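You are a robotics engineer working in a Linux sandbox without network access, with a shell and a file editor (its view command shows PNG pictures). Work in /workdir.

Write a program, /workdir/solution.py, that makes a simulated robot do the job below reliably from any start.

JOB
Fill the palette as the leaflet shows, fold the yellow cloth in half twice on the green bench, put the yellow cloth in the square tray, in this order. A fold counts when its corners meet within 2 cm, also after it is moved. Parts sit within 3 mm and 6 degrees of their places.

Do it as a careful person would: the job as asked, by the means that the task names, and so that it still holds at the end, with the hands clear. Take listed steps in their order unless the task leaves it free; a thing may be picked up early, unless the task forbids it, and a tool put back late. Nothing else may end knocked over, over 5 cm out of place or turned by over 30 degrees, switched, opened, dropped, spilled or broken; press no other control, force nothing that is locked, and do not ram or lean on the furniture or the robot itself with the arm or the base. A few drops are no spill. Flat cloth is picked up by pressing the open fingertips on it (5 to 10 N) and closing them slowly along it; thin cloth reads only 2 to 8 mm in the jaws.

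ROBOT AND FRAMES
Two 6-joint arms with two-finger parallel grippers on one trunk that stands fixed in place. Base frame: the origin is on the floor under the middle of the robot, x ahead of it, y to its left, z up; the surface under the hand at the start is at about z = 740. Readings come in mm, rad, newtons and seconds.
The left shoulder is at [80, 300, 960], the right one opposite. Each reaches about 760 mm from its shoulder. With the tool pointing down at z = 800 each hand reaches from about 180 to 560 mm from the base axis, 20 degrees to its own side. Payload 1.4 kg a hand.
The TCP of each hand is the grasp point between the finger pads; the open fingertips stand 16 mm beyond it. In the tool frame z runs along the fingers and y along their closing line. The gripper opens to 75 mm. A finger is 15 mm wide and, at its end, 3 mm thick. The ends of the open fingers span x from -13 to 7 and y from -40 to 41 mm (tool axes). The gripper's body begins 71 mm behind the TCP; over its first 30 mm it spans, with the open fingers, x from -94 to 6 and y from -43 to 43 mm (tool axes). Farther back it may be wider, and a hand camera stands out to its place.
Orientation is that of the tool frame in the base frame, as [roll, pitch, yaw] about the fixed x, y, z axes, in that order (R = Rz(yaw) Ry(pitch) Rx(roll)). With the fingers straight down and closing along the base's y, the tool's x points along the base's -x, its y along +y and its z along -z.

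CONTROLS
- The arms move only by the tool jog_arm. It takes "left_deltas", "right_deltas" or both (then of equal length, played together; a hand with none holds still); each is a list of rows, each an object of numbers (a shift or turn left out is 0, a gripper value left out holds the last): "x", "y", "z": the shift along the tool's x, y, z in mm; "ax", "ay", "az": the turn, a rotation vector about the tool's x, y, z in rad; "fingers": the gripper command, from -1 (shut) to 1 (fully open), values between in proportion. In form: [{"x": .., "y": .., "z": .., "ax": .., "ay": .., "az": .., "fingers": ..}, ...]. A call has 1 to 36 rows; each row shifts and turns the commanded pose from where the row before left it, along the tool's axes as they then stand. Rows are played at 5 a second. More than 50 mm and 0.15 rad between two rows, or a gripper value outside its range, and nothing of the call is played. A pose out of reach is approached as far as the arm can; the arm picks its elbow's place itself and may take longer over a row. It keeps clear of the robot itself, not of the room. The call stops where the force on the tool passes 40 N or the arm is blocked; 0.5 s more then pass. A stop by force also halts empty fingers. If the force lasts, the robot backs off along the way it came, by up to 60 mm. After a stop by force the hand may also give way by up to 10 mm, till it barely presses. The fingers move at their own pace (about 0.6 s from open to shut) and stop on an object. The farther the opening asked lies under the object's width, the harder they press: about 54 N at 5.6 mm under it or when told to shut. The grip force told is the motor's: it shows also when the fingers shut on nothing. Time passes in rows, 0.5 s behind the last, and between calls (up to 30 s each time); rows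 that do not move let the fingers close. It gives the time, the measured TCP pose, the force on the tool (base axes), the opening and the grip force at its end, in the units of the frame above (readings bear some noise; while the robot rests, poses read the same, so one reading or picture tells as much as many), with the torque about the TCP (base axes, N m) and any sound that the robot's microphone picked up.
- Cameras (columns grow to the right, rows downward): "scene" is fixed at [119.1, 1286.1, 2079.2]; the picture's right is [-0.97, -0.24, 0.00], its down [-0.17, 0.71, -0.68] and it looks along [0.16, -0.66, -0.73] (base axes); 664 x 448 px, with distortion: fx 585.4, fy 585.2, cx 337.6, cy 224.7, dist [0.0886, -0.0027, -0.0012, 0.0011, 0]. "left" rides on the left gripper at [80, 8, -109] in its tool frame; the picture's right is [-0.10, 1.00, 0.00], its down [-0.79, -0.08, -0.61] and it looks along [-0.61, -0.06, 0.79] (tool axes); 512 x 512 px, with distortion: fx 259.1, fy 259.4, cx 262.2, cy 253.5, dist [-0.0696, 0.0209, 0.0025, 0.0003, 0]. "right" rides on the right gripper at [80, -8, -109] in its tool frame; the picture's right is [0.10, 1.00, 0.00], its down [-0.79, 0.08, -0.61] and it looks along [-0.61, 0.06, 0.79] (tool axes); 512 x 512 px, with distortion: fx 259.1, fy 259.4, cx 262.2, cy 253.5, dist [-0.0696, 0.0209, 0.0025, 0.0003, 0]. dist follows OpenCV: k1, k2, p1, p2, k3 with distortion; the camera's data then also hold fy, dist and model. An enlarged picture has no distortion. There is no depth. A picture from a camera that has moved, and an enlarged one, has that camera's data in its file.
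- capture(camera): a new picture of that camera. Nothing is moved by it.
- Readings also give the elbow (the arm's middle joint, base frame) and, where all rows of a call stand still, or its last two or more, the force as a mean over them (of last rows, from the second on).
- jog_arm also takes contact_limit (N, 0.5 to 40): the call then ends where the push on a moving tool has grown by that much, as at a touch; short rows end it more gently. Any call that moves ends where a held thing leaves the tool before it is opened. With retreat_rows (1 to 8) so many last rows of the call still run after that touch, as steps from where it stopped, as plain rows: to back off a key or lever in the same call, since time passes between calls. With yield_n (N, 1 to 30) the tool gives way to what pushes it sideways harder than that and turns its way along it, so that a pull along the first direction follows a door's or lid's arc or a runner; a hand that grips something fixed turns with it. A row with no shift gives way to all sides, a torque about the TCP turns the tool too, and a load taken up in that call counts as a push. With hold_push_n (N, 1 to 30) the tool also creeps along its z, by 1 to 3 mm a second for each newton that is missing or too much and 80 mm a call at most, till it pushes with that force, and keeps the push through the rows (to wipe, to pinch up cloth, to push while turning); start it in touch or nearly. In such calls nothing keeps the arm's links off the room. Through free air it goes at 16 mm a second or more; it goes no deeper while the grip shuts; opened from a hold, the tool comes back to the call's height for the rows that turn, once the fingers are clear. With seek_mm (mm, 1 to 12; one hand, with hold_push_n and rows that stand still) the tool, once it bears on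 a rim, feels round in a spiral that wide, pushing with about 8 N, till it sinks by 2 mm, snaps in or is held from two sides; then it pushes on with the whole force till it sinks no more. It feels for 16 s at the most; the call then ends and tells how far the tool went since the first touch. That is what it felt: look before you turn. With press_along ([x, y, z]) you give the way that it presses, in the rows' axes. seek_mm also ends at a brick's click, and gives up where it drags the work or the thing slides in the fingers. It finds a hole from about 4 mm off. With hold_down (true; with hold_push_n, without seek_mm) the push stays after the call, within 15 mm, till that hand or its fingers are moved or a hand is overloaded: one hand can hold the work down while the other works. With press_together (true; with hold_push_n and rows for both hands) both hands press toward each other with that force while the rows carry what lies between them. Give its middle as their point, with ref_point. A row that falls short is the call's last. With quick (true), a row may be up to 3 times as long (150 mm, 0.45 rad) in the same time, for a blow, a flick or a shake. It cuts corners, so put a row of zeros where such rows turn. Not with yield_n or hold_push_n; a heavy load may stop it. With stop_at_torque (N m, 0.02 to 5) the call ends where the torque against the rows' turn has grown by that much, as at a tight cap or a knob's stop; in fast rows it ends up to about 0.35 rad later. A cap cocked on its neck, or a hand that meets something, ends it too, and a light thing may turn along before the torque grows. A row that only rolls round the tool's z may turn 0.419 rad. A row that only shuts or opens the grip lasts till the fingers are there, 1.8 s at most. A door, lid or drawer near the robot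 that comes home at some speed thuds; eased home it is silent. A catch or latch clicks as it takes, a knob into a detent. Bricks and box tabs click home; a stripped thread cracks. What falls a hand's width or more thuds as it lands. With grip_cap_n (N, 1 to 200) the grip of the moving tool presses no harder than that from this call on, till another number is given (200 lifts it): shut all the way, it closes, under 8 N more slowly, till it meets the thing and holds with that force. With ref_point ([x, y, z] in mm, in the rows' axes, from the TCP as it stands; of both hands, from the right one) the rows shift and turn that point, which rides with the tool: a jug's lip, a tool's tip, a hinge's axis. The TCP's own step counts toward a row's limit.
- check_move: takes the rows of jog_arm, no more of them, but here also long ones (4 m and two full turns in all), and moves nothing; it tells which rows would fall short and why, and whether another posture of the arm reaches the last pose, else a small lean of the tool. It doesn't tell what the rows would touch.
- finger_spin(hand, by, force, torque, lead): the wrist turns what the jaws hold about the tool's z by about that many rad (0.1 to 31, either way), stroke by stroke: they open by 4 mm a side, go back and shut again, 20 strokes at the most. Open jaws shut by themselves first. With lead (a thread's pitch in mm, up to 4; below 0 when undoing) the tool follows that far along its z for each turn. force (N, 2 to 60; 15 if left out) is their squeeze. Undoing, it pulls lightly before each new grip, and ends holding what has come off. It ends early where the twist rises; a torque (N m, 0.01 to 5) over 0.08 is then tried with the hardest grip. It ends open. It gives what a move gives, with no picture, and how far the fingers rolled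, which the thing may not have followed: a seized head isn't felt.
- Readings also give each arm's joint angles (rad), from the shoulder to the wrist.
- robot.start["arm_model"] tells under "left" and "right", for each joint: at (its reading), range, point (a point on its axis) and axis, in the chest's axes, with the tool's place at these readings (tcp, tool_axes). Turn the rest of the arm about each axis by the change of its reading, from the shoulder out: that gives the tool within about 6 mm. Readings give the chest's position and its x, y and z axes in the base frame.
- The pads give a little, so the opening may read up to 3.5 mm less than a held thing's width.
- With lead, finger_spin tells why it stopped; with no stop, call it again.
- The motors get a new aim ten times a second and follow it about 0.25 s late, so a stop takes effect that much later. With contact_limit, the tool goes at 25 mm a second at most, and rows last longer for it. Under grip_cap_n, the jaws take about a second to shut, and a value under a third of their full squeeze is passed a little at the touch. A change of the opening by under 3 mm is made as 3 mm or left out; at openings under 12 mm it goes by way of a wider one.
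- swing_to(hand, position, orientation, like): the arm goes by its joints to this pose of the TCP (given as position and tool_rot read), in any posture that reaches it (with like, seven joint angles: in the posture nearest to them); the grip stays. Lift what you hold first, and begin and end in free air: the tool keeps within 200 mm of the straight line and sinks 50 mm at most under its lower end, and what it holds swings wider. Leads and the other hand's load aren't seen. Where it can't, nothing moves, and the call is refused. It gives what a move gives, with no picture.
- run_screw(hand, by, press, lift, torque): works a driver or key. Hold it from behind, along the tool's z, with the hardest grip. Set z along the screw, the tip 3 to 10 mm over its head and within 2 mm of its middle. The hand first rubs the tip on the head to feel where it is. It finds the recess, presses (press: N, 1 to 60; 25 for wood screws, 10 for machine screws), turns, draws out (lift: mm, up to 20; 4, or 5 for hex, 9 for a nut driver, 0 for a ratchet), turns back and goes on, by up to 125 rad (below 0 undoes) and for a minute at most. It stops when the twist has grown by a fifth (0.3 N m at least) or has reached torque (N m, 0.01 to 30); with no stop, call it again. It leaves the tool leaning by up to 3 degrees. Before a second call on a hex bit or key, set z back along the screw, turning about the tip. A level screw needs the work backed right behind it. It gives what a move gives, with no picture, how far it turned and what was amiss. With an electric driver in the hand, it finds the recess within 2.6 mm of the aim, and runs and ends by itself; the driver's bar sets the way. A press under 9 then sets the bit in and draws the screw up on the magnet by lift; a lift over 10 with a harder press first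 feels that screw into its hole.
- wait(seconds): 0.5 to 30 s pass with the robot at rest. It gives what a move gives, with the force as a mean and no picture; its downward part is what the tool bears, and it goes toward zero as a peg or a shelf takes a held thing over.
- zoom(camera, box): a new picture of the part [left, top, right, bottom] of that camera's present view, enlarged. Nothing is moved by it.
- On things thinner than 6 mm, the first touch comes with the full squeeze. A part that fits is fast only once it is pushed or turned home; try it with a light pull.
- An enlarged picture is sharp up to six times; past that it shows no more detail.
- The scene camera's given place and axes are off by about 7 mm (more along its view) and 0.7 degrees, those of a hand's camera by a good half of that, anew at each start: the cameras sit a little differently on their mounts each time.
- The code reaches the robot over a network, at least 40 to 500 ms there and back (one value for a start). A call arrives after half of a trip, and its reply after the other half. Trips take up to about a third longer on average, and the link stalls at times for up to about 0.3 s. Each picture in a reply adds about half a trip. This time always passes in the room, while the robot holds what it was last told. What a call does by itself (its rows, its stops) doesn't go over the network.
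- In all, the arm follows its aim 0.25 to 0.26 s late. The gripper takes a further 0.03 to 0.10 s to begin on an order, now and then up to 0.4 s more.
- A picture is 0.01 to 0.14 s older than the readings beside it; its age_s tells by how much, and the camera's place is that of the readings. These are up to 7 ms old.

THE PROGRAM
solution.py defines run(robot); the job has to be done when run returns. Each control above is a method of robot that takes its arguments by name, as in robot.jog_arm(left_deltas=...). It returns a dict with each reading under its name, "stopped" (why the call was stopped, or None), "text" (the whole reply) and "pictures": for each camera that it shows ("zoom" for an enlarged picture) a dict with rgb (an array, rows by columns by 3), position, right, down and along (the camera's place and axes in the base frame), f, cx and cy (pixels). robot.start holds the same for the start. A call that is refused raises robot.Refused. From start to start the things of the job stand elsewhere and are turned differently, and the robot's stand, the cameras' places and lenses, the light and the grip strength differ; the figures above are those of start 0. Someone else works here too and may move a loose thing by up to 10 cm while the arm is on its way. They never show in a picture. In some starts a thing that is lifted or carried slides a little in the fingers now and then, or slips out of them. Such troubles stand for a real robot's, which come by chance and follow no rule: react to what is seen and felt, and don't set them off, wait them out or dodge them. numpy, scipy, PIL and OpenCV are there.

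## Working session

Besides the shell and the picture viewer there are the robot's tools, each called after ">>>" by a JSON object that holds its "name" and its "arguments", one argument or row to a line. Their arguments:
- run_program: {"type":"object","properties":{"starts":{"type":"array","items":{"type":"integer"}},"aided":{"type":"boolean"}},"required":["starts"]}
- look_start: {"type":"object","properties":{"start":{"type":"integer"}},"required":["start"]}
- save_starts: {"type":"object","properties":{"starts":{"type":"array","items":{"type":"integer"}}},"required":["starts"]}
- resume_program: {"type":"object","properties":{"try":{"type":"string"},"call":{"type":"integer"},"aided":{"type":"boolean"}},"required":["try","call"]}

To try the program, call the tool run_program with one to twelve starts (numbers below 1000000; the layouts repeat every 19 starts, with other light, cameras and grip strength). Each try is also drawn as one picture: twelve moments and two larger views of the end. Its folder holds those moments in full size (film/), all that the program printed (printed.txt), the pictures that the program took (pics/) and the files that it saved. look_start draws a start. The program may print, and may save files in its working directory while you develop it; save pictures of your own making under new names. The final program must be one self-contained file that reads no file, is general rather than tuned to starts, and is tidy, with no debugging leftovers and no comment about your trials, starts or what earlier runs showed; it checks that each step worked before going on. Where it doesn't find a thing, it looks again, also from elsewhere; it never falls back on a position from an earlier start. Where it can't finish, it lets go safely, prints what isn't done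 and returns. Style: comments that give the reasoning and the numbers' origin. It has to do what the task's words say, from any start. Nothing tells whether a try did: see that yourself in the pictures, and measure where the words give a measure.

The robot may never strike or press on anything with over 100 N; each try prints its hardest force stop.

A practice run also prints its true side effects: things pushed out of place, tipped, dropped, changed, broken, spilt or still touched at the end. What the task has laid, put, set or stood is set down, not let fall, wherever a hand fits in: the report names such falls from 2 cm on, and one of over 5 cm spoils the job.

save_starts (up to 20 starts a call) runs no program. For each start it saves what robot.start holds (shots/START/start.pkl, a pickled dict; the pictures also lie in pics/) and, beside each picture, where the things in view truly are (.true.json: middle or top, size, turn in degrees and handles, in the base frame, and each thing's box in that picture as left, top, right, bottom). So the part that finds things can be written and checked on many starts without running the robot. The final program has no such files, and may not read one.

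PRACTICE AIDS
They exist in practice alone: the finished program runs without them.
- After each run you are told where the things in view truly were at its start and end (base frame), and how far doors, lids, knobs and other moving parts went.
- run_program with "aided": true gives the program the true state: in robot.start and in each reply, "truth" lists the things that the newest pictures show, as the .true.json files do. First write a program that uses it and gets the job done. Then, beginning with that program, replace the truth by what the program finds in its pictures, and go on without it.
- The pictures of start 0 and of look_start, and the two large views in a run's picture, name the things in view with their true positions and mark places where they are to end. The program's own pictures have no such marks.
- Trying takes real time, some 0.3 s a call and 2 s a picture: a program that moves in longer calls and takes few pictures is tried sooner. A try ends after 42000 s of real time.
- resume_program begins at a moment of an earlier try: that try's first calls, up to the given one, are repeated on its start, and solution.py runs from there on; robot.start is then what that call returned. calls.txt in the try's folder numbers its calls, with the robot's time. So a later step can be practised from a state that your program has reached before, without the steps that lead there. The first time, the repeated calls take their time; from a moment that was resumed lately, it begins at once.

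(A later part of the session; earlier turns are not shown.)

```bash
cd /workdir && wc -l src/*.py && cat src/10_base.py
```

```text
   364 src/10_base.py
   163 src/20_view.py
   247 src/30_calib.py
   263 src/35_bench.py
   228 src/40_pans.py
   338 src/45_fill.py
    50 src/50_tray.py
   247 src/60_clothsee.py
   769 src/70_fold.py
    66 src/90_run.py
  2735 total
from itertools import product

import cv2
import numpy as np
from scipy import ndimage
from scipy.optimize import least_squares
from scipy.spatial.transform import Rotation

# Lengths are in mm and angles in rad. A pose is a 4 x 4 matrix in the base frame.
DEG = np.pi / 180
UP = np.array([0.0, 0.0, 1.0])
BENCH = 740.0  # height of the bench top; the calibration takes it as its datum


class GiveUp(Exception):
    """A step can't be done."""


class Disturbed(Exception):
    """A move didn't run as planned; the step has to look again and start over."""


# ------------------------------------------------------------------ geometry

def rot_x(a):
    c, s = np.cos(a), np.sin(a)
    return np.array([[1, 0, 0], [0, c, -s], [0, s, c]])


def rot_y(a):
    c, s = np.cos(a), np.sin(a)
    return np.array([[c, 0, s], [0, 1, 0], [-s, 0, c]])


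def rot_z(a):
    c, s = np.cos(a), np.sin(a)
    return np.array([[c, -s, 0], [s, c, 0], [0, 0, 1]])


def rot(vector):
    return cv2.Rodrigues(np.array(vector, float))[0]


def rot_vector(R):
    return Rotation.from_matrix(R).as_rotvec()


def pose(p=(0, 0, 0), R=np.eye(3)):
    T = np.eye(4)
    T[:3, :3], T[:3, 3] = R, p
    return T


def inverse(T):
    return pose(-T[:3, :3].T @ T[:3, 3], T[:3, :3].T)


def apply(T, points):
    return np.asarray(points, float) @ T[:3, :3].T + T[:3, 3]


def shifted(T, by):
    return pose(T[:3, 3] + by, T[:3, :3])


def norm(v):
    return np.linalg.norm(v, axis=-1)


def unit(v):
    v = np.asarray(v, float)
    return v / np.maximum(norm(v), 1e-9)[..., None]


def heading(v):
    return np.arctan2(v[1], v[0])


def level(angle):
    """The level unit vector with that heading."""
    return np.array([np.cos(angle), np.sin(angle), 0.0])


def wrap(angle):
    return (angle + np.pi) % (2 * np.pi) - np.pi


def at_height(xy, z):
    return np.array([xy[0], xy[1], z], float)


def hand_down(yaw, lean=0.0, toward=None):
    """Fingers down with the camera looking along `yaw`, then leant so that they point `toward` a heading."""
    toward = yaw if toward is None else toward
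    return rot_z(toward) @ rot_y(-lean) @ rot_z(yaw - toward) @ rot_y(np.pi)


# ------------------------------------------------------------------ the arms

# Link lengths of robot.start["arm_model"], brought to zero angles. Joints: base yaw, three
# parallel pitches, wrist yaw, roll. The left arm is the mirror image of the right one.
UPPER_ARM, FOREARM, WRIST, SHOULDER_OUT = 264.0, np.array([-60.0, 0, 245.0]), 74.0, 20.0
WRIST_TO_TCP = np.array([44.0, 0, 166.3])
# The joints' ranges. The arm is straight at an elbow angle of 0.24 rad; near that it jitters and may flip.
JOINT_LOW = np.array([-2.5, -1.53, 0.45, -1.53, -1.53, -2.05])
JOINT_HIGH = np.array([2.5, 2.05, 3.05, 1.53, 1.53, 2.05])
ROW_MM, ROW_RAD, CALL_ROWS = 45.0, 0.135, 36  # just inside the limits of jog_arm
ROW_JOINT = 0.16  # what a joint follows in one row without falling behind
STIFFNESS = np.array([80, 80, 80, 10, 10, 10.0])  # N m/rad, from the torque that is read for a joint's lag
JAW = 75.0
# What the calibration expects of an arm (see Arm.set_errors), and the spread about it.
USUAL_ERRORS = np.r_[np.zeros(6), np.array([0.3, 0.1, 0.9]) * DEG, np.zeros(9)]
ERROR_SPREAD = np.r_[np.array([0.7, 0.6, 0.6, 2.0, 2.0, 3.0, 0.3, 0.3, 0.3]) * DEG,
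                     np.full(3, 4.0), np.full(3, 0.4 * DEG), np.full(3, 4.0)]


def hand_points(opening):
    """Outermost points of a hand (tool axes): four of the fingertips, then finger roots, camera and wrist motors."""
    tip, root = opening / 2 + 2.5, max(43, opening / 2 + 30)
    return np.array([[x, side * y, z] for x, y, z in
                     [(6, tip, 16), (-4, tip, 16), (10, root, -68), (-94, root, -68), (98, 22, -95), (98, 22, -130),
                      (-95, 45, -170), (5, 45, -170), (-95, 45, -280), (5, 45, -280)] for side in (-1, 1)], float)


class Arm:
    """Kinematics of one arm, and the map between the poses that are read and the true ones."""

    def __init__(self, name, start):
        self.name = name
        self.side = 1 if name == "left" else -1
        self.base = np.array([60.0, 300.0 * self.side, 960.0])
        self.update(start)
        self.aim = self.read                # the commanded pose, in the terms of the readings
        self.opening = self.width           # the commanded opening
        self.given_mount = inverse(self.read) @ camera_pose(start["pictures"][name])
        self.white_balance = np.ones(3, np.float32)
        self.set_errors(USUAL_ERRORS)
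        self.lens = View(start["pictures"][name], self)

    def update(self, reply):
        turn = Rotation.from_euler("xyz", reply[self.name + "_tool_rot"]).as_matrix()
        self.read = pose(reply[self.name + "_position"], turn)
        self.width = reply[self.name + "_gripper_width"]
        self.force = np.array(reply[self.name + "_ft_force"])

    def set_errors(self, errors):
        """Six joint zero errors, three sags, the camera's shift and turn, and the TCP's error amid its work space."""
        self.errors = errors
        middle = self.joints(pose(self.base + [330, 0, -160], hand_down(0)))
        self.offset = errors[15:18] + (self.forward(middle) - self.forward(middle + self.bend(middle)))[:3, 3]
        self.mount = pose(self.given_mount[:3, 3] + errors[9:12], rot(errors[12:15]) @ self.given_mount[:3, :3])

    def bend(self, q):
        """How far the links stand from their motors: a zero error, and a sag that grows with the lever."""
        upper, fore, hand = np.sin(q[1]), np.sin(q[1] + q[2] - 0.24), np.sin(q[1] + q[2] + q[3])
        levers = [0, upper + 0.6 * fore + 0.2 * hand - 0.8, fore + 0.3 * hand - 0.9, hand, 0, 0]
        return self.errors[:6] + np.r_[0, self.errors[6:9], 0, 0] * levers

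    def forward(self, q):
        pitch = np.cumsum(q[1:4])
        wrist = (rot_y(pitch[0]) @ UP * UPPER_ARM + rot_y(pitch[1]) @ FOREARM
                 + rot_y(pitch[2]) @ UP * WRIST + [SHOULDER_OUT, 0, 0])
        R = rot_z(q[0]) @ rot_y(pitch[2]) @ rot_x(q[4]) @ rot_z(q[5])
        return pose(self.base + rot_z(q[0]) @ wrist + R @ WRIST_TO_TCP, R)

    def joints(self, T):
        """The elbow-up joint angles of a pose; too far away, they are those of the straight arm."""
        wrist = T[:3, 3] - T[:3, :3] @ WRIST_TO_TCP - self.base
        yaw = heading(wrist)
        M = rot_z(-yaw) @ T[:3, :3]
        pitch = np.arctan2(M[0, 2], M[2, 2]) % (2 * np.pi)
        out = norm(wrist[:2]) - SHOULDER_OUT - WRIST * np.sin(pitch)
        up = wrist[2] - WRIST * np.cos(pitch)
        fore = norm(FOREARM)
        bow = np.arccos(np.clip((out ** 2 + up ** 2 - UPPER_ARM ** 2 - fore ** 2) / (2 * UPPER_ARM * fore), -1, 1))
        shoulder = np.arctan2(out, up) - np.arctan2(fore * np.sin(bow), UPPER_ARM + fore * np.cos(bow))
        elbow = bow + np.arctan2(-FOREARM[0], FOREARM[2])
        return np.array([yaw, shoulder, elbow, pitch - shoulder - elbow,
                         -np.arcsin(np.clip(M[1, 2], -1, 1)), np.arctan2(M[1, 0], M[1, 1])])

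    def true_of(self, read):
        q = self.joints(read)
        return shifted(self.forward(q + self.bend(q)), self.offset)

    def motors_for(self, T):
        q = self.joints(shifted(T, -self.offset))
        return q - self.bend(q - self.bend(q))

    def read_of(self, T):
        return self.forward(self.motors_for(T))

    def slack(self, T):
        """How far (rad) the nearest joint is from its end at a true pose; below 0 it is out of reach."""
        q = self.joints(shifted(T, -self.offset))
        both = np.array([q, q - self.bend(q)])  # the links have their stops, the motors their ranges
        # Near the straight arm, the elbow turns about three times as fast as the other joints.
        return min((both - JOINT_LOW).min(), (JOINT_HIGH - both).min(), (q[2] - JOINT_LOW[2]) / 3)

    def within_reach(self, T):
        """A waypoint in free air, or the nearest that the joints allow."""
        if self.slack(T) > 0.02:
            return T
        q = self.joints(shifted(T, -self.offset))
        q = np.clip(q, JOINT_LOW + 0.1 + np.maximum(self.bend(q), 0), JOINT_HIGH - 0.1 + np.minimum(self.bend(q), 0))
        return shifted(self.forward(q), self.offset)

    @property
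    def pose(self):
        return self.true_of(self.read)

    @property
    def goal(self):
        """The true pose that the present command stands for."""
        return self.true_of(self.aim)

    def between(self, start, q_end, share):
        """A straight line for the TCP, with the turn of a move by joints, which never winds the wrist up."""
        q_start = self.joints(start)
        by_joints = self.forward(q_start + share * (q_end - q_start))
        straight = pose((1 - share) * start[:3, 3] + share * self.forward(q_end)[:3, 3], by_joints[:3, :3])
        for part in np.linspace(1, 0, 11):
            T = shifted(by_joints, part * (straight[:3, 3] - by_joints[:3, 3]))
            q = self.joints(T)
            if np.all(q > JOINT_LOW) and np.all(q < JOINT_HIGH):
                break
        return T


class Rig:
    """The robot: moves in true poses, and pictures with true camera poses."""

    def __init__(self, robot):
        self.robot = robot
        self.left, self.right = Arm("left", robot.start), Arm("right", robot.start)
        self.arms = (self.left, self.right)
        self.moved = False

    def other(self, arm):
        return self.right if arm is self.left else self.left

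    def take(self, reply):
        for arm in self.arms:
            arm.update(reply)
        return reply

    def wait(self, seconds=0.5):
        self.take(self.robot.wait(seconds=seconds))

    def rest(self):
        """Waits till the hands stand still. Once they were seen to swing, one calm reading may be chance."""
        needed = int(self.moved)
        for _ in range(12):
            if needed == 0:
                break
            before = [arm.read for arm in self.arms]
            self.wait()
            gone = max(norm(arm.read[:3, 3] - T[:3, 3]) for arm, T in zip(self.arms, before))
            needed = needed - 1 if gone < 0.5 else 1 + (gone > 1.5)
        self.moved = False

    def send(self, rows, **options):
        """Plays rows ({arm: list}); gives why they were stopped, or None."""
        self.moved = True
        for first in range(0, len(next(iter(rows.values()))), CALL_ROWS):
            deltas = {arm.name + "_deltas": part[first:first + CALL_ROWS] for arm, part in rows.items()}
            try:
                reply = self.take(self.robot.jog_arm(**deltas, **options))
            except self.robot.Refused as refusal:
                note('TROUBLE refused', refusal)  #dev
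                return str(refusal)
            if reply["stopped"] or "out of reach" in reply["text"]:
                return reply["stopped"] or "the hand fell short"
        return None

    def play(self, paths, step=ROW_MM, opening=None, loaded=False, **options):
        """Moves the arms together through true poses ({arm: [poses]}), `step` mm a row at most.

        `opening` holds for the whole move, or is a list with one for each pose. `loaded` tells
        that the hands are meant to end held back by something.
        """
        aims, openings = {arm: [arm.aim] for arm in paths}, []
        for index, ends in enumerate(zip(*paths.values())):
            if any(arm.slack(T) < 0 for arm, T in zip(paths, ends)):
                raise Disturbed("a pose is out of reach")
            goals = [arm.motors_for(T) for arm, T in zip(paths, ends)]
            count = 1
            while True:
                legs = [[aims[arm][-1]] + [arm.between(aims[arm][-1], q, (i + 1) / count) for i in range(count)]
                        for arm, q in zip(paths, goals)]
                steps = [inverse(a) @ b for leg in legs for a, b in zip(leg, leg[1:])]
                turns = [np.abs(np.diff([arm.joints(T) for T in leg], axis=0)).max() for arm, leg in zip(paths, legs)]
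                excess = max(max(norm(d[:3, 3]) / step, norm(rot_vector(d[:3, :3])) / ROW_RAD) for d in steps)
                excess = max(excess, min(max(turns) / ROW_JOINT, 30 / count)) / (3 if options.get("quick") else 1)
                if excess <= 1:
                    break
                count = int(np.ceil(count * excess))
            for arm, leg in zip(paths, legs):
                aims[arm] += leg[1:]
            openings += [opening[index] if np.ndim(opening) else opening] * count
        rows = {arm: [] for arm in aims}
        for arm, chain in aims.items():
            for a, b, width in zip(chain, chain[1:], openings):
                arm.opening, d = arm.opening if width is None else width, inverse(a) @ b
                rows[arm].append(row(d[:3, 3], rot_vector(d[:3, :3]), arm.opening))
        stopped = self.send(rows, **options)
        for arm, chain in aims.items():
            # The robot doesn't tell its command, and shifts it at stops and after pressing. In free
            # air the tool rests within 5 mm of it, so the readings draw the belief back.
            miss = inverse(chain[-1]) @ arm.read
            share = 1.0 if stopped else 0.0 if loaded else 1.0 if norm(miss[:3, 3]) > 7 else 0.4
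            arm.aim = chain[-1] @ pose(share * miss[:3, 3], rot(share * rot_vector(miss[:3, :3])))
        return stopped

    def move_both(self, paths, **options):
        stopped = self.play(paths, **options)
        if stopped:
            raise Disturbed(stopped)

    def move(self, arm, *path, **options):
        self.move_both({arm: list(path)}, **options)

    def settle(self, goals, within=1.5, tries=4):
        """Takes out what the joints' friction leaves between the hands and their poses ({arm: pose})."""
        for _ in range(tries):
            off = {arm: [T] for arm, T in goals.items() if norm(T[:3, 3] - arm.pose[:3, 3]) > within}
            if not off:
                return
            for arm in off:
                arm.aim = arm.read
            self.move_both(off)

    def fingers(self, arms, opening, rows=1, **options):
        """Brings the jaws to an opening, evenly over so many rows."""
        steps = {arm: [{"fingers": finger_command(w)} for w in np.linspace(arm.opening, opening, rows + 1)[1:]] for arm in arms}
        for arm in arms:
            arm.opening = opening
        return self.send(steps, **options)

    def look(self, arm, point=None, span=None):
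        """A picture of a hand's camera; with a point, enlarged so that it is `span` mm wide there."""
        self.rest()  # a picture is older than the pose that comes with it
        if point is None:
            picture = self.robot.capture(camera=arm.name)["pictures"][arm.name]
        else:
            local = apply(inverse(arm.pose @ arm.mount), point)
            half = np.clip(span / 2 * arm.lens.focal[0] / norm(local), 43, 255)
            middle = np.clip(arm.lens.pixels(local), half, 512 - half)
            box = [int(v) for v in (*(middle - half), *(middle + half))]
            picture = self.robot.zoom(camera=arm.name, box=box)["pictures"]["zoom"]
        arm.read = camera_pose(picture) @ inverse(arm.given_mount)
        return View(picture, arm)


def finger_command(opening):
    return float(np.clip(2 * opening / JAW - 1, -1, 1))


def row(shift, turn, opening):
    return dict(zip(("x", "y", "z", "ax", "ay", "az", "fingers"), map(float, [*shift, *turn, finger_command(opening)])))


def camera_pose(picture):
    axes = np.column_stack([picture["right"], picture["down"], picture["along"]])
    return pose(picture["position"], Rotation.from_matrix(axes).as_matrix())
```

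```bash
cd /workdir && cat src/35_bench.py && cat final.sh mk3.sh mk2.sh
```

```text
# ------------------------------------------------------------------ the bench

# Under white light the bench has a hue of 85 to 110 degrees and a saturation near 0.18; board
# and tray have 30 to 35 and 0.4 to 0.55, the cloth 37 to 50 (60 in a glare) and 0.6 or more.
TIPS = np.array([1.0, 0.0, 16.0])  # the middle of the fingertips' ends, in tool axes


def hue_and_saturation(colour):
    hsv = cv2.cvtColor(np.asarray(colour, np.float32).reshape(-1, 1, 3), cv2.COLOR_RGB2HSV).reshape(np.shape(colour))
    return hsv[..., 0], hsv[..., 1]


def materials(view):
    """Masks of the bench's green, of wood and of the cloth's yellow."""
    hue, saturation = hue_and_saturation(blur(view.colour, 0.7))
    clear = view.clear_of_hand()
    green = (hue > 62) & (hue < 135) & (saturation > 0.085) & (saturation < 0.32)
    yellow = (hue < 64) & (saturation > np.interp(hue, [33, 38, 50], [1.0, 0.55, 0.38]))
    wood = (hue > 27) & (hue < 42) & (saturation > 0.25) & (saturation < 0.66) & ~yellow
    return green & clear, wood & clear, yellow & clear


def depth_inside(mask, cell):
    """How far (mm) each cell of a mask lies from its edge."""
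    return cv2.distanceTransform(mask.astype(np.uint8), cv2.DIST_L2, cv2.DIST_MASK_PRECISE) * cell


def largest_part(mask):
    labels, count = ndimage.label(mask)
    return labels == np.bincount(labels.ravel(), minlength=2)[1:].argmax() + 1


def on_tips(point, R):
    """The TCP pose that puts the fingertips at a point."""
    return pose(point - R @ TIPS, R)


def tips_of(T):
    return apply(T, TIPS)


class Bench:
    """Maps of the bench, from pictures that both hands take from high above it."""

    grid = Grid((100, -600), (860, 760), 3.0)

    def __init__(self, views, palette):
        self.views, grid = views, self.grid
        votes = np.zeros((5,) + grid.shape)
        for view in views:
            green, wood, yellow = materials(view)
            # At half a pan's height, a cell is free air if bench or board shows behind it.
            for index, (mask, height) in enumerate([(green, 0), (wood, 9), (yellow, 5), (green | wood, 14), (view.clear_of_hand(), 14)]):
                votes[index] += view.from_above(mask, grid, BENCH + height)
        green, self.wood, yellow, free = votes[:4] > 0.5 * np.maximum(votes[4], 1)
        self.bare = ndimage.binary_opening(votes[0] > 0.5, iterations=2)
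        self.cloth = largest_part(ndimage.binary_opening(yellow, iterations=2))
        self.to_cloth = depth_inside(~self.cloth, grid.cell)
        points = grid.points(PALETTE_TOP)
        local = apply(inverse(palette), points)
        self.palette = within(local[..., 0], local[..., 1], np.add(PALETTE_HALF, 4))
        x, y = points[..., 0], points[..., 1]
        self.near = np.percentile(np.where(green, x, np.inf).min(1)[green.any(1)], 30)
        self.right_end = np.percentile(np.where(green, y, np.inf).min(0)[green.any(0)], 30)
        # All else that stands there is either large, as the leaflet and the shelves are, or may be a pan.
        standing = ~free & ~self.palette & (self.to_cloth > 6)
        solid = depth_inside(depth_inside(~standing, grid.cell) < 7, grid.cell) > 40
        self.large = depth_inside(~solid, grid.cell) < 36
        self.small = standing & ~self.large & (x > self.near)
        self.far = ndimage.minimum_filter1d(np.where(self.large & (x > 450), x, x.max()).min(1), 11)

    def has_room(self, points):
        """Whether points are clear of what stands at the back; the leaflet leans back by 0.73 mm a mm."""
        far = np.interp(points[:, 1], self.grid.low[1] + np.arange(len(self.far)) * self.grid.cell, self.far)
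        return np.all(points[:, 0] < far + 0.6 * (points[:, 2] - BENCH))

    def allows(self, arm, T, floor=BENCH + 30, margin=0.05, opening=JAW):
        """Whether the arm reaches T, with the hand's body above `floor` and all of the hand in free room."""
        body = apply(T, hand_points(opening)[4:])
        return body[:, 2].min() > floor and hand_is_clear(arm, T, BENCH - 25, margin, opening) and self.has_room(body)


def survey(rig, palette):
    """Looks over the whole bench with both hands, near to far, and parks them."""
    views = []
    rig.move_both({arm: [above(arm)] for arm in rig.arms}, opening=JAW)
    for x, z, lean in ((250, 1020, 0.0), (380, 1000, 0.15), (460, 1020, 0.42)):
        rig.move_both({arm: [pose([x, y, z], hand_down(0, lean))] for arm, y in zip(rig.arms, (330, -180))})
        views += [rig.look(arm) for arm in rig.arms]
    rig.move(rig.right, parked(rig.right))
    return Bench(views, palette)


def above(arm, height=BENCH + 130, T=None):
    """A pose, or the present one, raised till the fingertips are at a height; far out it also draws back."""
    low = arm.goal if T is None else T
    T = shifted(low, UP * max(0, height - tips_of(low)[2]))
    while arm.slack(T) < 0.02 and norm(T[:2, 3] - arm.base[:2]) > 300:
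        T = shifted(T, -5 * level(heading(T[:3, 3] - arm.base)))
    return T if arm.slack(T) >= 0 else arm.within_reach(low)


def draw_back(rig):
    """Raises both hands, and takes those that are near the middle out toward their own sides."""
    rig.move_both({arm: [above(arm, BENCH + 100)] for arm in rig.arms})
    rig.move_both({arm: [above(arm, BENCH + 130, shifted(arm.goal, [0, arm.side * max(0, 200 - arm.side * arm.goal[1, 3]), 0]))] for arm in rig.arms})


def step_aside(rig, arm, by):
    """After a mishap: lifts a hand off what it is at and takes it toward its own side, as far as it gets."""
    arm.aim = arm.read
    for shift in ([0, arm.side * 8, 45], [0, arm.side * by, 30]):
        rig.play({arm: [arm.within_reach(shifted(arm.pose, shift))]}, step=25)


def hover(rig, bench, arm, point, distance, turn=0.0):
    """Brings a hand's camera to look at a point from as steeply above as it gets; tells whether it could."""
    outward = heading(point - arm.base)
    for lean in np.arange(0, 0.9, 0.08):
        for yaw in (turn, turn + 0.9, turn - 0.9, 1.7, -1.7):
            T = camera_on(arm, hand_down(outward + yaw, lean, outward), point, distance, (0, -0.55))
            if tips_of(T)[2] > BENCH + 70 and bench.allows(arm, T, BENCH + 90, 0.08):
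                rig.move(arm, above(arm, min(tips_of(T)[2], BENCH + 100)), T)
                return True
    return False


def leaning(arm, tips, yaw, margin=0.08):
    """The fingertips at a point, the hand turned to `yaw` and leant outward no more than the reach needs."""
    for lean in np.arange(0, 1.5, 0.05):
        T = on_tips(tips, hand_down(yaw, lean, heading(tips - arm.base)))
        if arm.slack(T) > margin:
            return T
    raise Disturbed("a point is out of reach")


def yaw_of(T):
    return heading(np.cross(T[:3, 1], UP))


def stances(bench, arm, tips, across):
    """The poses with the fingertips on a point and the jaws closing along a heading, each with its cost."""
    for yaw in (across - np.pi / 2, across + np.pi / 2):
        for lean in np.arange(-0.49, 0.71, 0.07):
            T = on_tips(tips, hand_down(yaw, lean))
            if bench.allows(arm, T, BENCH + 25, 0.07) and arm.slack(shifted(T, UP * 35)) > 0.02:
                yield abs(lean) + 0.2 * abs(arm.joints(T)[5]), T


def stance(bench, arm, tips, across):
    return min(stances(bench, arm, tips, across), key=lambda each: each[0], default=(0, None))[1]


def eased(arm, T, margin=0.04):
    """A stance, leant about its closing line till the arm has room to press and to lift there."""
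    for lean in sorted(np.arange(-6, 7) * 0.05, key=abs):
        leant = on_tips(tips_of(T), T[:3, :3] @ rot_y(lean))
        if min(arm.slack(shifted(leant, UP * up)) for up in (-5, 25)) > margin:
            return leant
    raise Disturbed("a point is out of reach")


def pitched(T, way, angle):
    """A pose turned about its fingertips, so that the hand leans toward a level direction."""
    return on_tips(tips_of(T), rot(np.cross(UP, way) * angle) @ T[:3, :3])


def tilt_for(step, opening):
    """The tilt at which one fingertip stands `step` mm lower than the other; by 0.17 rad the cloth is caught."""
    return np.clip(np.arctan2(step, opening + 3), -0.09, 0.17)


def bearing(arm, T, force):
    """The pose to command, so that the soft joints hold the hand at T while its fingertips bear on something with a force."""
    q = arm.motors_for(T)
    levers = np.array([tips_of(arm.forward(q + turn)) - tips_of(arm.forward(q)) for turn in np.eye(6) * 1e-4]) / 1e-4
    return arm.true_of(arm.forward(q + levers @ force / 1000 / STIFFNESS))


def pinch(rig, arm, T, opening, force, way=None, step=0.0, lead=None):
    """Presses the open fingertips on cloth from close above, and shuts them slowly along it.

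    A level hand takes only the top layer. To take all layers at a rim that is `step` mm thick, the
    outer finger is kept that much lower, on the bench, and ploughs `way` toward the inner one.
    """
    way = level(heading(T[:3, 1])) if way is None else way
    T = pitched(T, -way, tilt_for(step, opening))
    T = eased(arm, T, 0.01) if step < 0 else T
    rig.move(arm, shifted(T, UP * 10), step=20, opening=opening)
    rig.settle({arm: shifted(T, UP * 10)}, 1.5, 3)
    rig.play({arm: [shifted(T, -UP * 2)]}, step=6)
    # A command that only goes down would also push the hand some 20 mm away from its shoulder.
    push = 0 * UP if lead is None else way * lead - UP * force * 0.85
    if lead is not None:
        rig.play({arm: [bearing(arm, T, push)]}, step=6, loaded=True)
    down, forward, axis = np.array([-UP, way * (step != 0), np.cross(way, UP)]) @ T[:3, :3]

    def press(widths, turns):
        rows = [row(forward * go / 2, axis * turn, width) for width, turn, go in zip(widths, turns, -np.diff(widths, prepend=widths[0]))]
        return rig.send({arm: rows}, hold_push_n=force, press_along=down.tolist(), ref_point=TIPS.tolist())

    press([opening] * (7 if lead is None else 4), [0] * 7)  # the soft joints take two seconds to build up the push, and tilt the hand as they do
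    down_at = arm.pose
    for _ in range(3):
        widths = [opening, *np.linspace(opening, 0, int(opening / 4) + 1), 0]  # the jaws mangle steps under 3 mm
        tilt = np.arcsin(arm.pose[2, 1] * np.sign(arm.pose[:3, 1] @ way))
        stopped = press(widths, np.diff([tilt] + [tilt_for(step, width) for width in widths]))
        # The robot takes a ridge that shifts in the jaws for a thing that it has lost, and stops.
        if "left the tool" not in (stopped or ""):
            break
        opening = arm.width
    arm.opening, arm.aim = 0, arm.read_of(bearing(arm, arm.pose, push))
    return down_at


def iron(rig, bench, arm, rim, way):
    """Strokes the top layer flat along `way` and out over a rim: the hind finger holds the cloth while the jaws open."""
    widths, force = np.linspace(14, JAW, 13), 6.0
    T = stance(bench, arm, rim + way * (12 - JAW / 2), heading(way))
    if T is None:
        raise Disturbed("the cloth's rim is out of reach")
    # The stroke tilts the hand by 0.05 rad onto the front finger; if that bears the more, it drags all of the cloth along.
    T = pitched(shifted(T, -way * np.ptp(widths) / 2), -way, 0.06)
    rig.move(arm, above(arm, rim[2] + 45), above(arm, rim[2] + 45, T), shifted(T, UP * 16), opening=widths[0])
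    rig.settle({arm: shifted(T, UP * 16)}, 2, 2)
    rig.play({arm: [T]}, step=6)
    rig.play({arm: [bearing(arm, shifted(T, UP * 2), -UP * force * 0.85)]}, step=6, loaded=True)
    down, forward, axis = np.array([-UP, way, np.cross(way, UP)]) @ T[:3, :3]
    for part in ([widths[0]] * 4, [*widths, JAW]):
        a = arm.pose  #dev
        rows = [row(forward * go / 2, axis * 0.03 * go / np.ptp(widths), width) for width, go in zip(part, np.diff(part, prepend=part[0]))]
        rig.send({arm: rows}, hold_push_n=force, press_along=down.tolist(), ref_point=TIPS.tolist())
    tl = lambda P: round(float(np.arcsin(P[2, 1] * np.sign(P[:3, 1] @ way))), 3); note('  IRON', arm.name, tl(a), tl(arm.pose), 'down', tips_of(a) - tips_of(T), 'slid', tips_of(arm.pose) - tips_of(a), 'lean', round(np.arccos(-T[2, 2]), 2)); report('   swept')  #dev
    arm.opening, arm.aim = JAW, arm.read_of(bearing(arm, arm.pose, -UP * force * 0.85))
    rig.play({arm: [above(arm, tips_of(arm.pose)[2] + 12, arm.pose)]}, step=10)
    rig.move(arm, above(arm, rim[2] + 55, arm.pose))


def draw_cloth_aside(rig, bench, height):
    """Takes the cloth where it is widest, and draws it to a bare place away from the pans."""
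    grid, points = bench.grid, bench.grid.points(BENCH)
    middle = points[np.unravel_index(depth_inside(bench.cloth, grid.cell).argmax(), grid.shape)]
    taken = depth_inside(bench.bare | (bench.to_cloth < 12), grid.cell) < 12
    # A hidden pan most likely lies under the cloth's side that is toward the palette.
    cost = 2.0 * taken + (bench.to_cloth < 35) * np.clip(0.3 + (points[..., 1] - middle[1]) / 100, 0, 1.5)
    moves = []
    for by in (length * level(angle) for length in (70, 100, 130) for angle in np.arange(0, 2 * np.pi, 0.25)):
        for arm in rig.arms:
            if norm((middle + by - arm.base)[:2]) < 540 and 270 < (middle + by)[0] < 510:
                moves.append((grid.sample(cost, points[bench.cloth] + by).mean() + norm(middle - arm.base) / 5000, arm, by))
    _, arm, by = min(moves, key=lambda move: move[0], default=(0, None, None))
    T = arm and stance(bench, arm, middle, heading(cv2.PCACompute(points[bench.cloth], None)[1][0]) + np.pi / 2)
    if T is None:
        raise Disturbed("the hand can't get at the cloth")
    note('aside', arm.name, middle, by)  #dev
    rig.move(rig.other(arm), above(rig.other(arm)), parked(rig.other(arm)))
    rig.move(arm, above(arm), above(arm, BENCH + 90, T), opening=55)
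    pinch(rig, arm, T, 55, 5.0)
    rig.play({arm: [leaning(arm, middle + share * by + UP * z, yaw_of(T)) for share, z in ((0, height), (1, height), (1, 12))]}, step=25)
    rig.fingers([arm], 55)
    rig.move(arm, above(arm), parked(arm))
#!/bin/sh
# the tidy build
cd /workdir; { cat head.txt; cat src/*.py | grep -v '#dev'; } > solution.py; python3 exp/names.py solution.py
#!/bin/sh
# dev build of an experiment on the cloth
cd /workdir; cat src/[1-8]*.py exp/dev3.py "$@" > solution.py; python3 exp/names.py solution.py
#!/bin/sh
# dev build of the whole job
cd /workdir; cat src/*.py exp/dev2.py "$@" > solution.py; python3 exp/names.py solution.py
```

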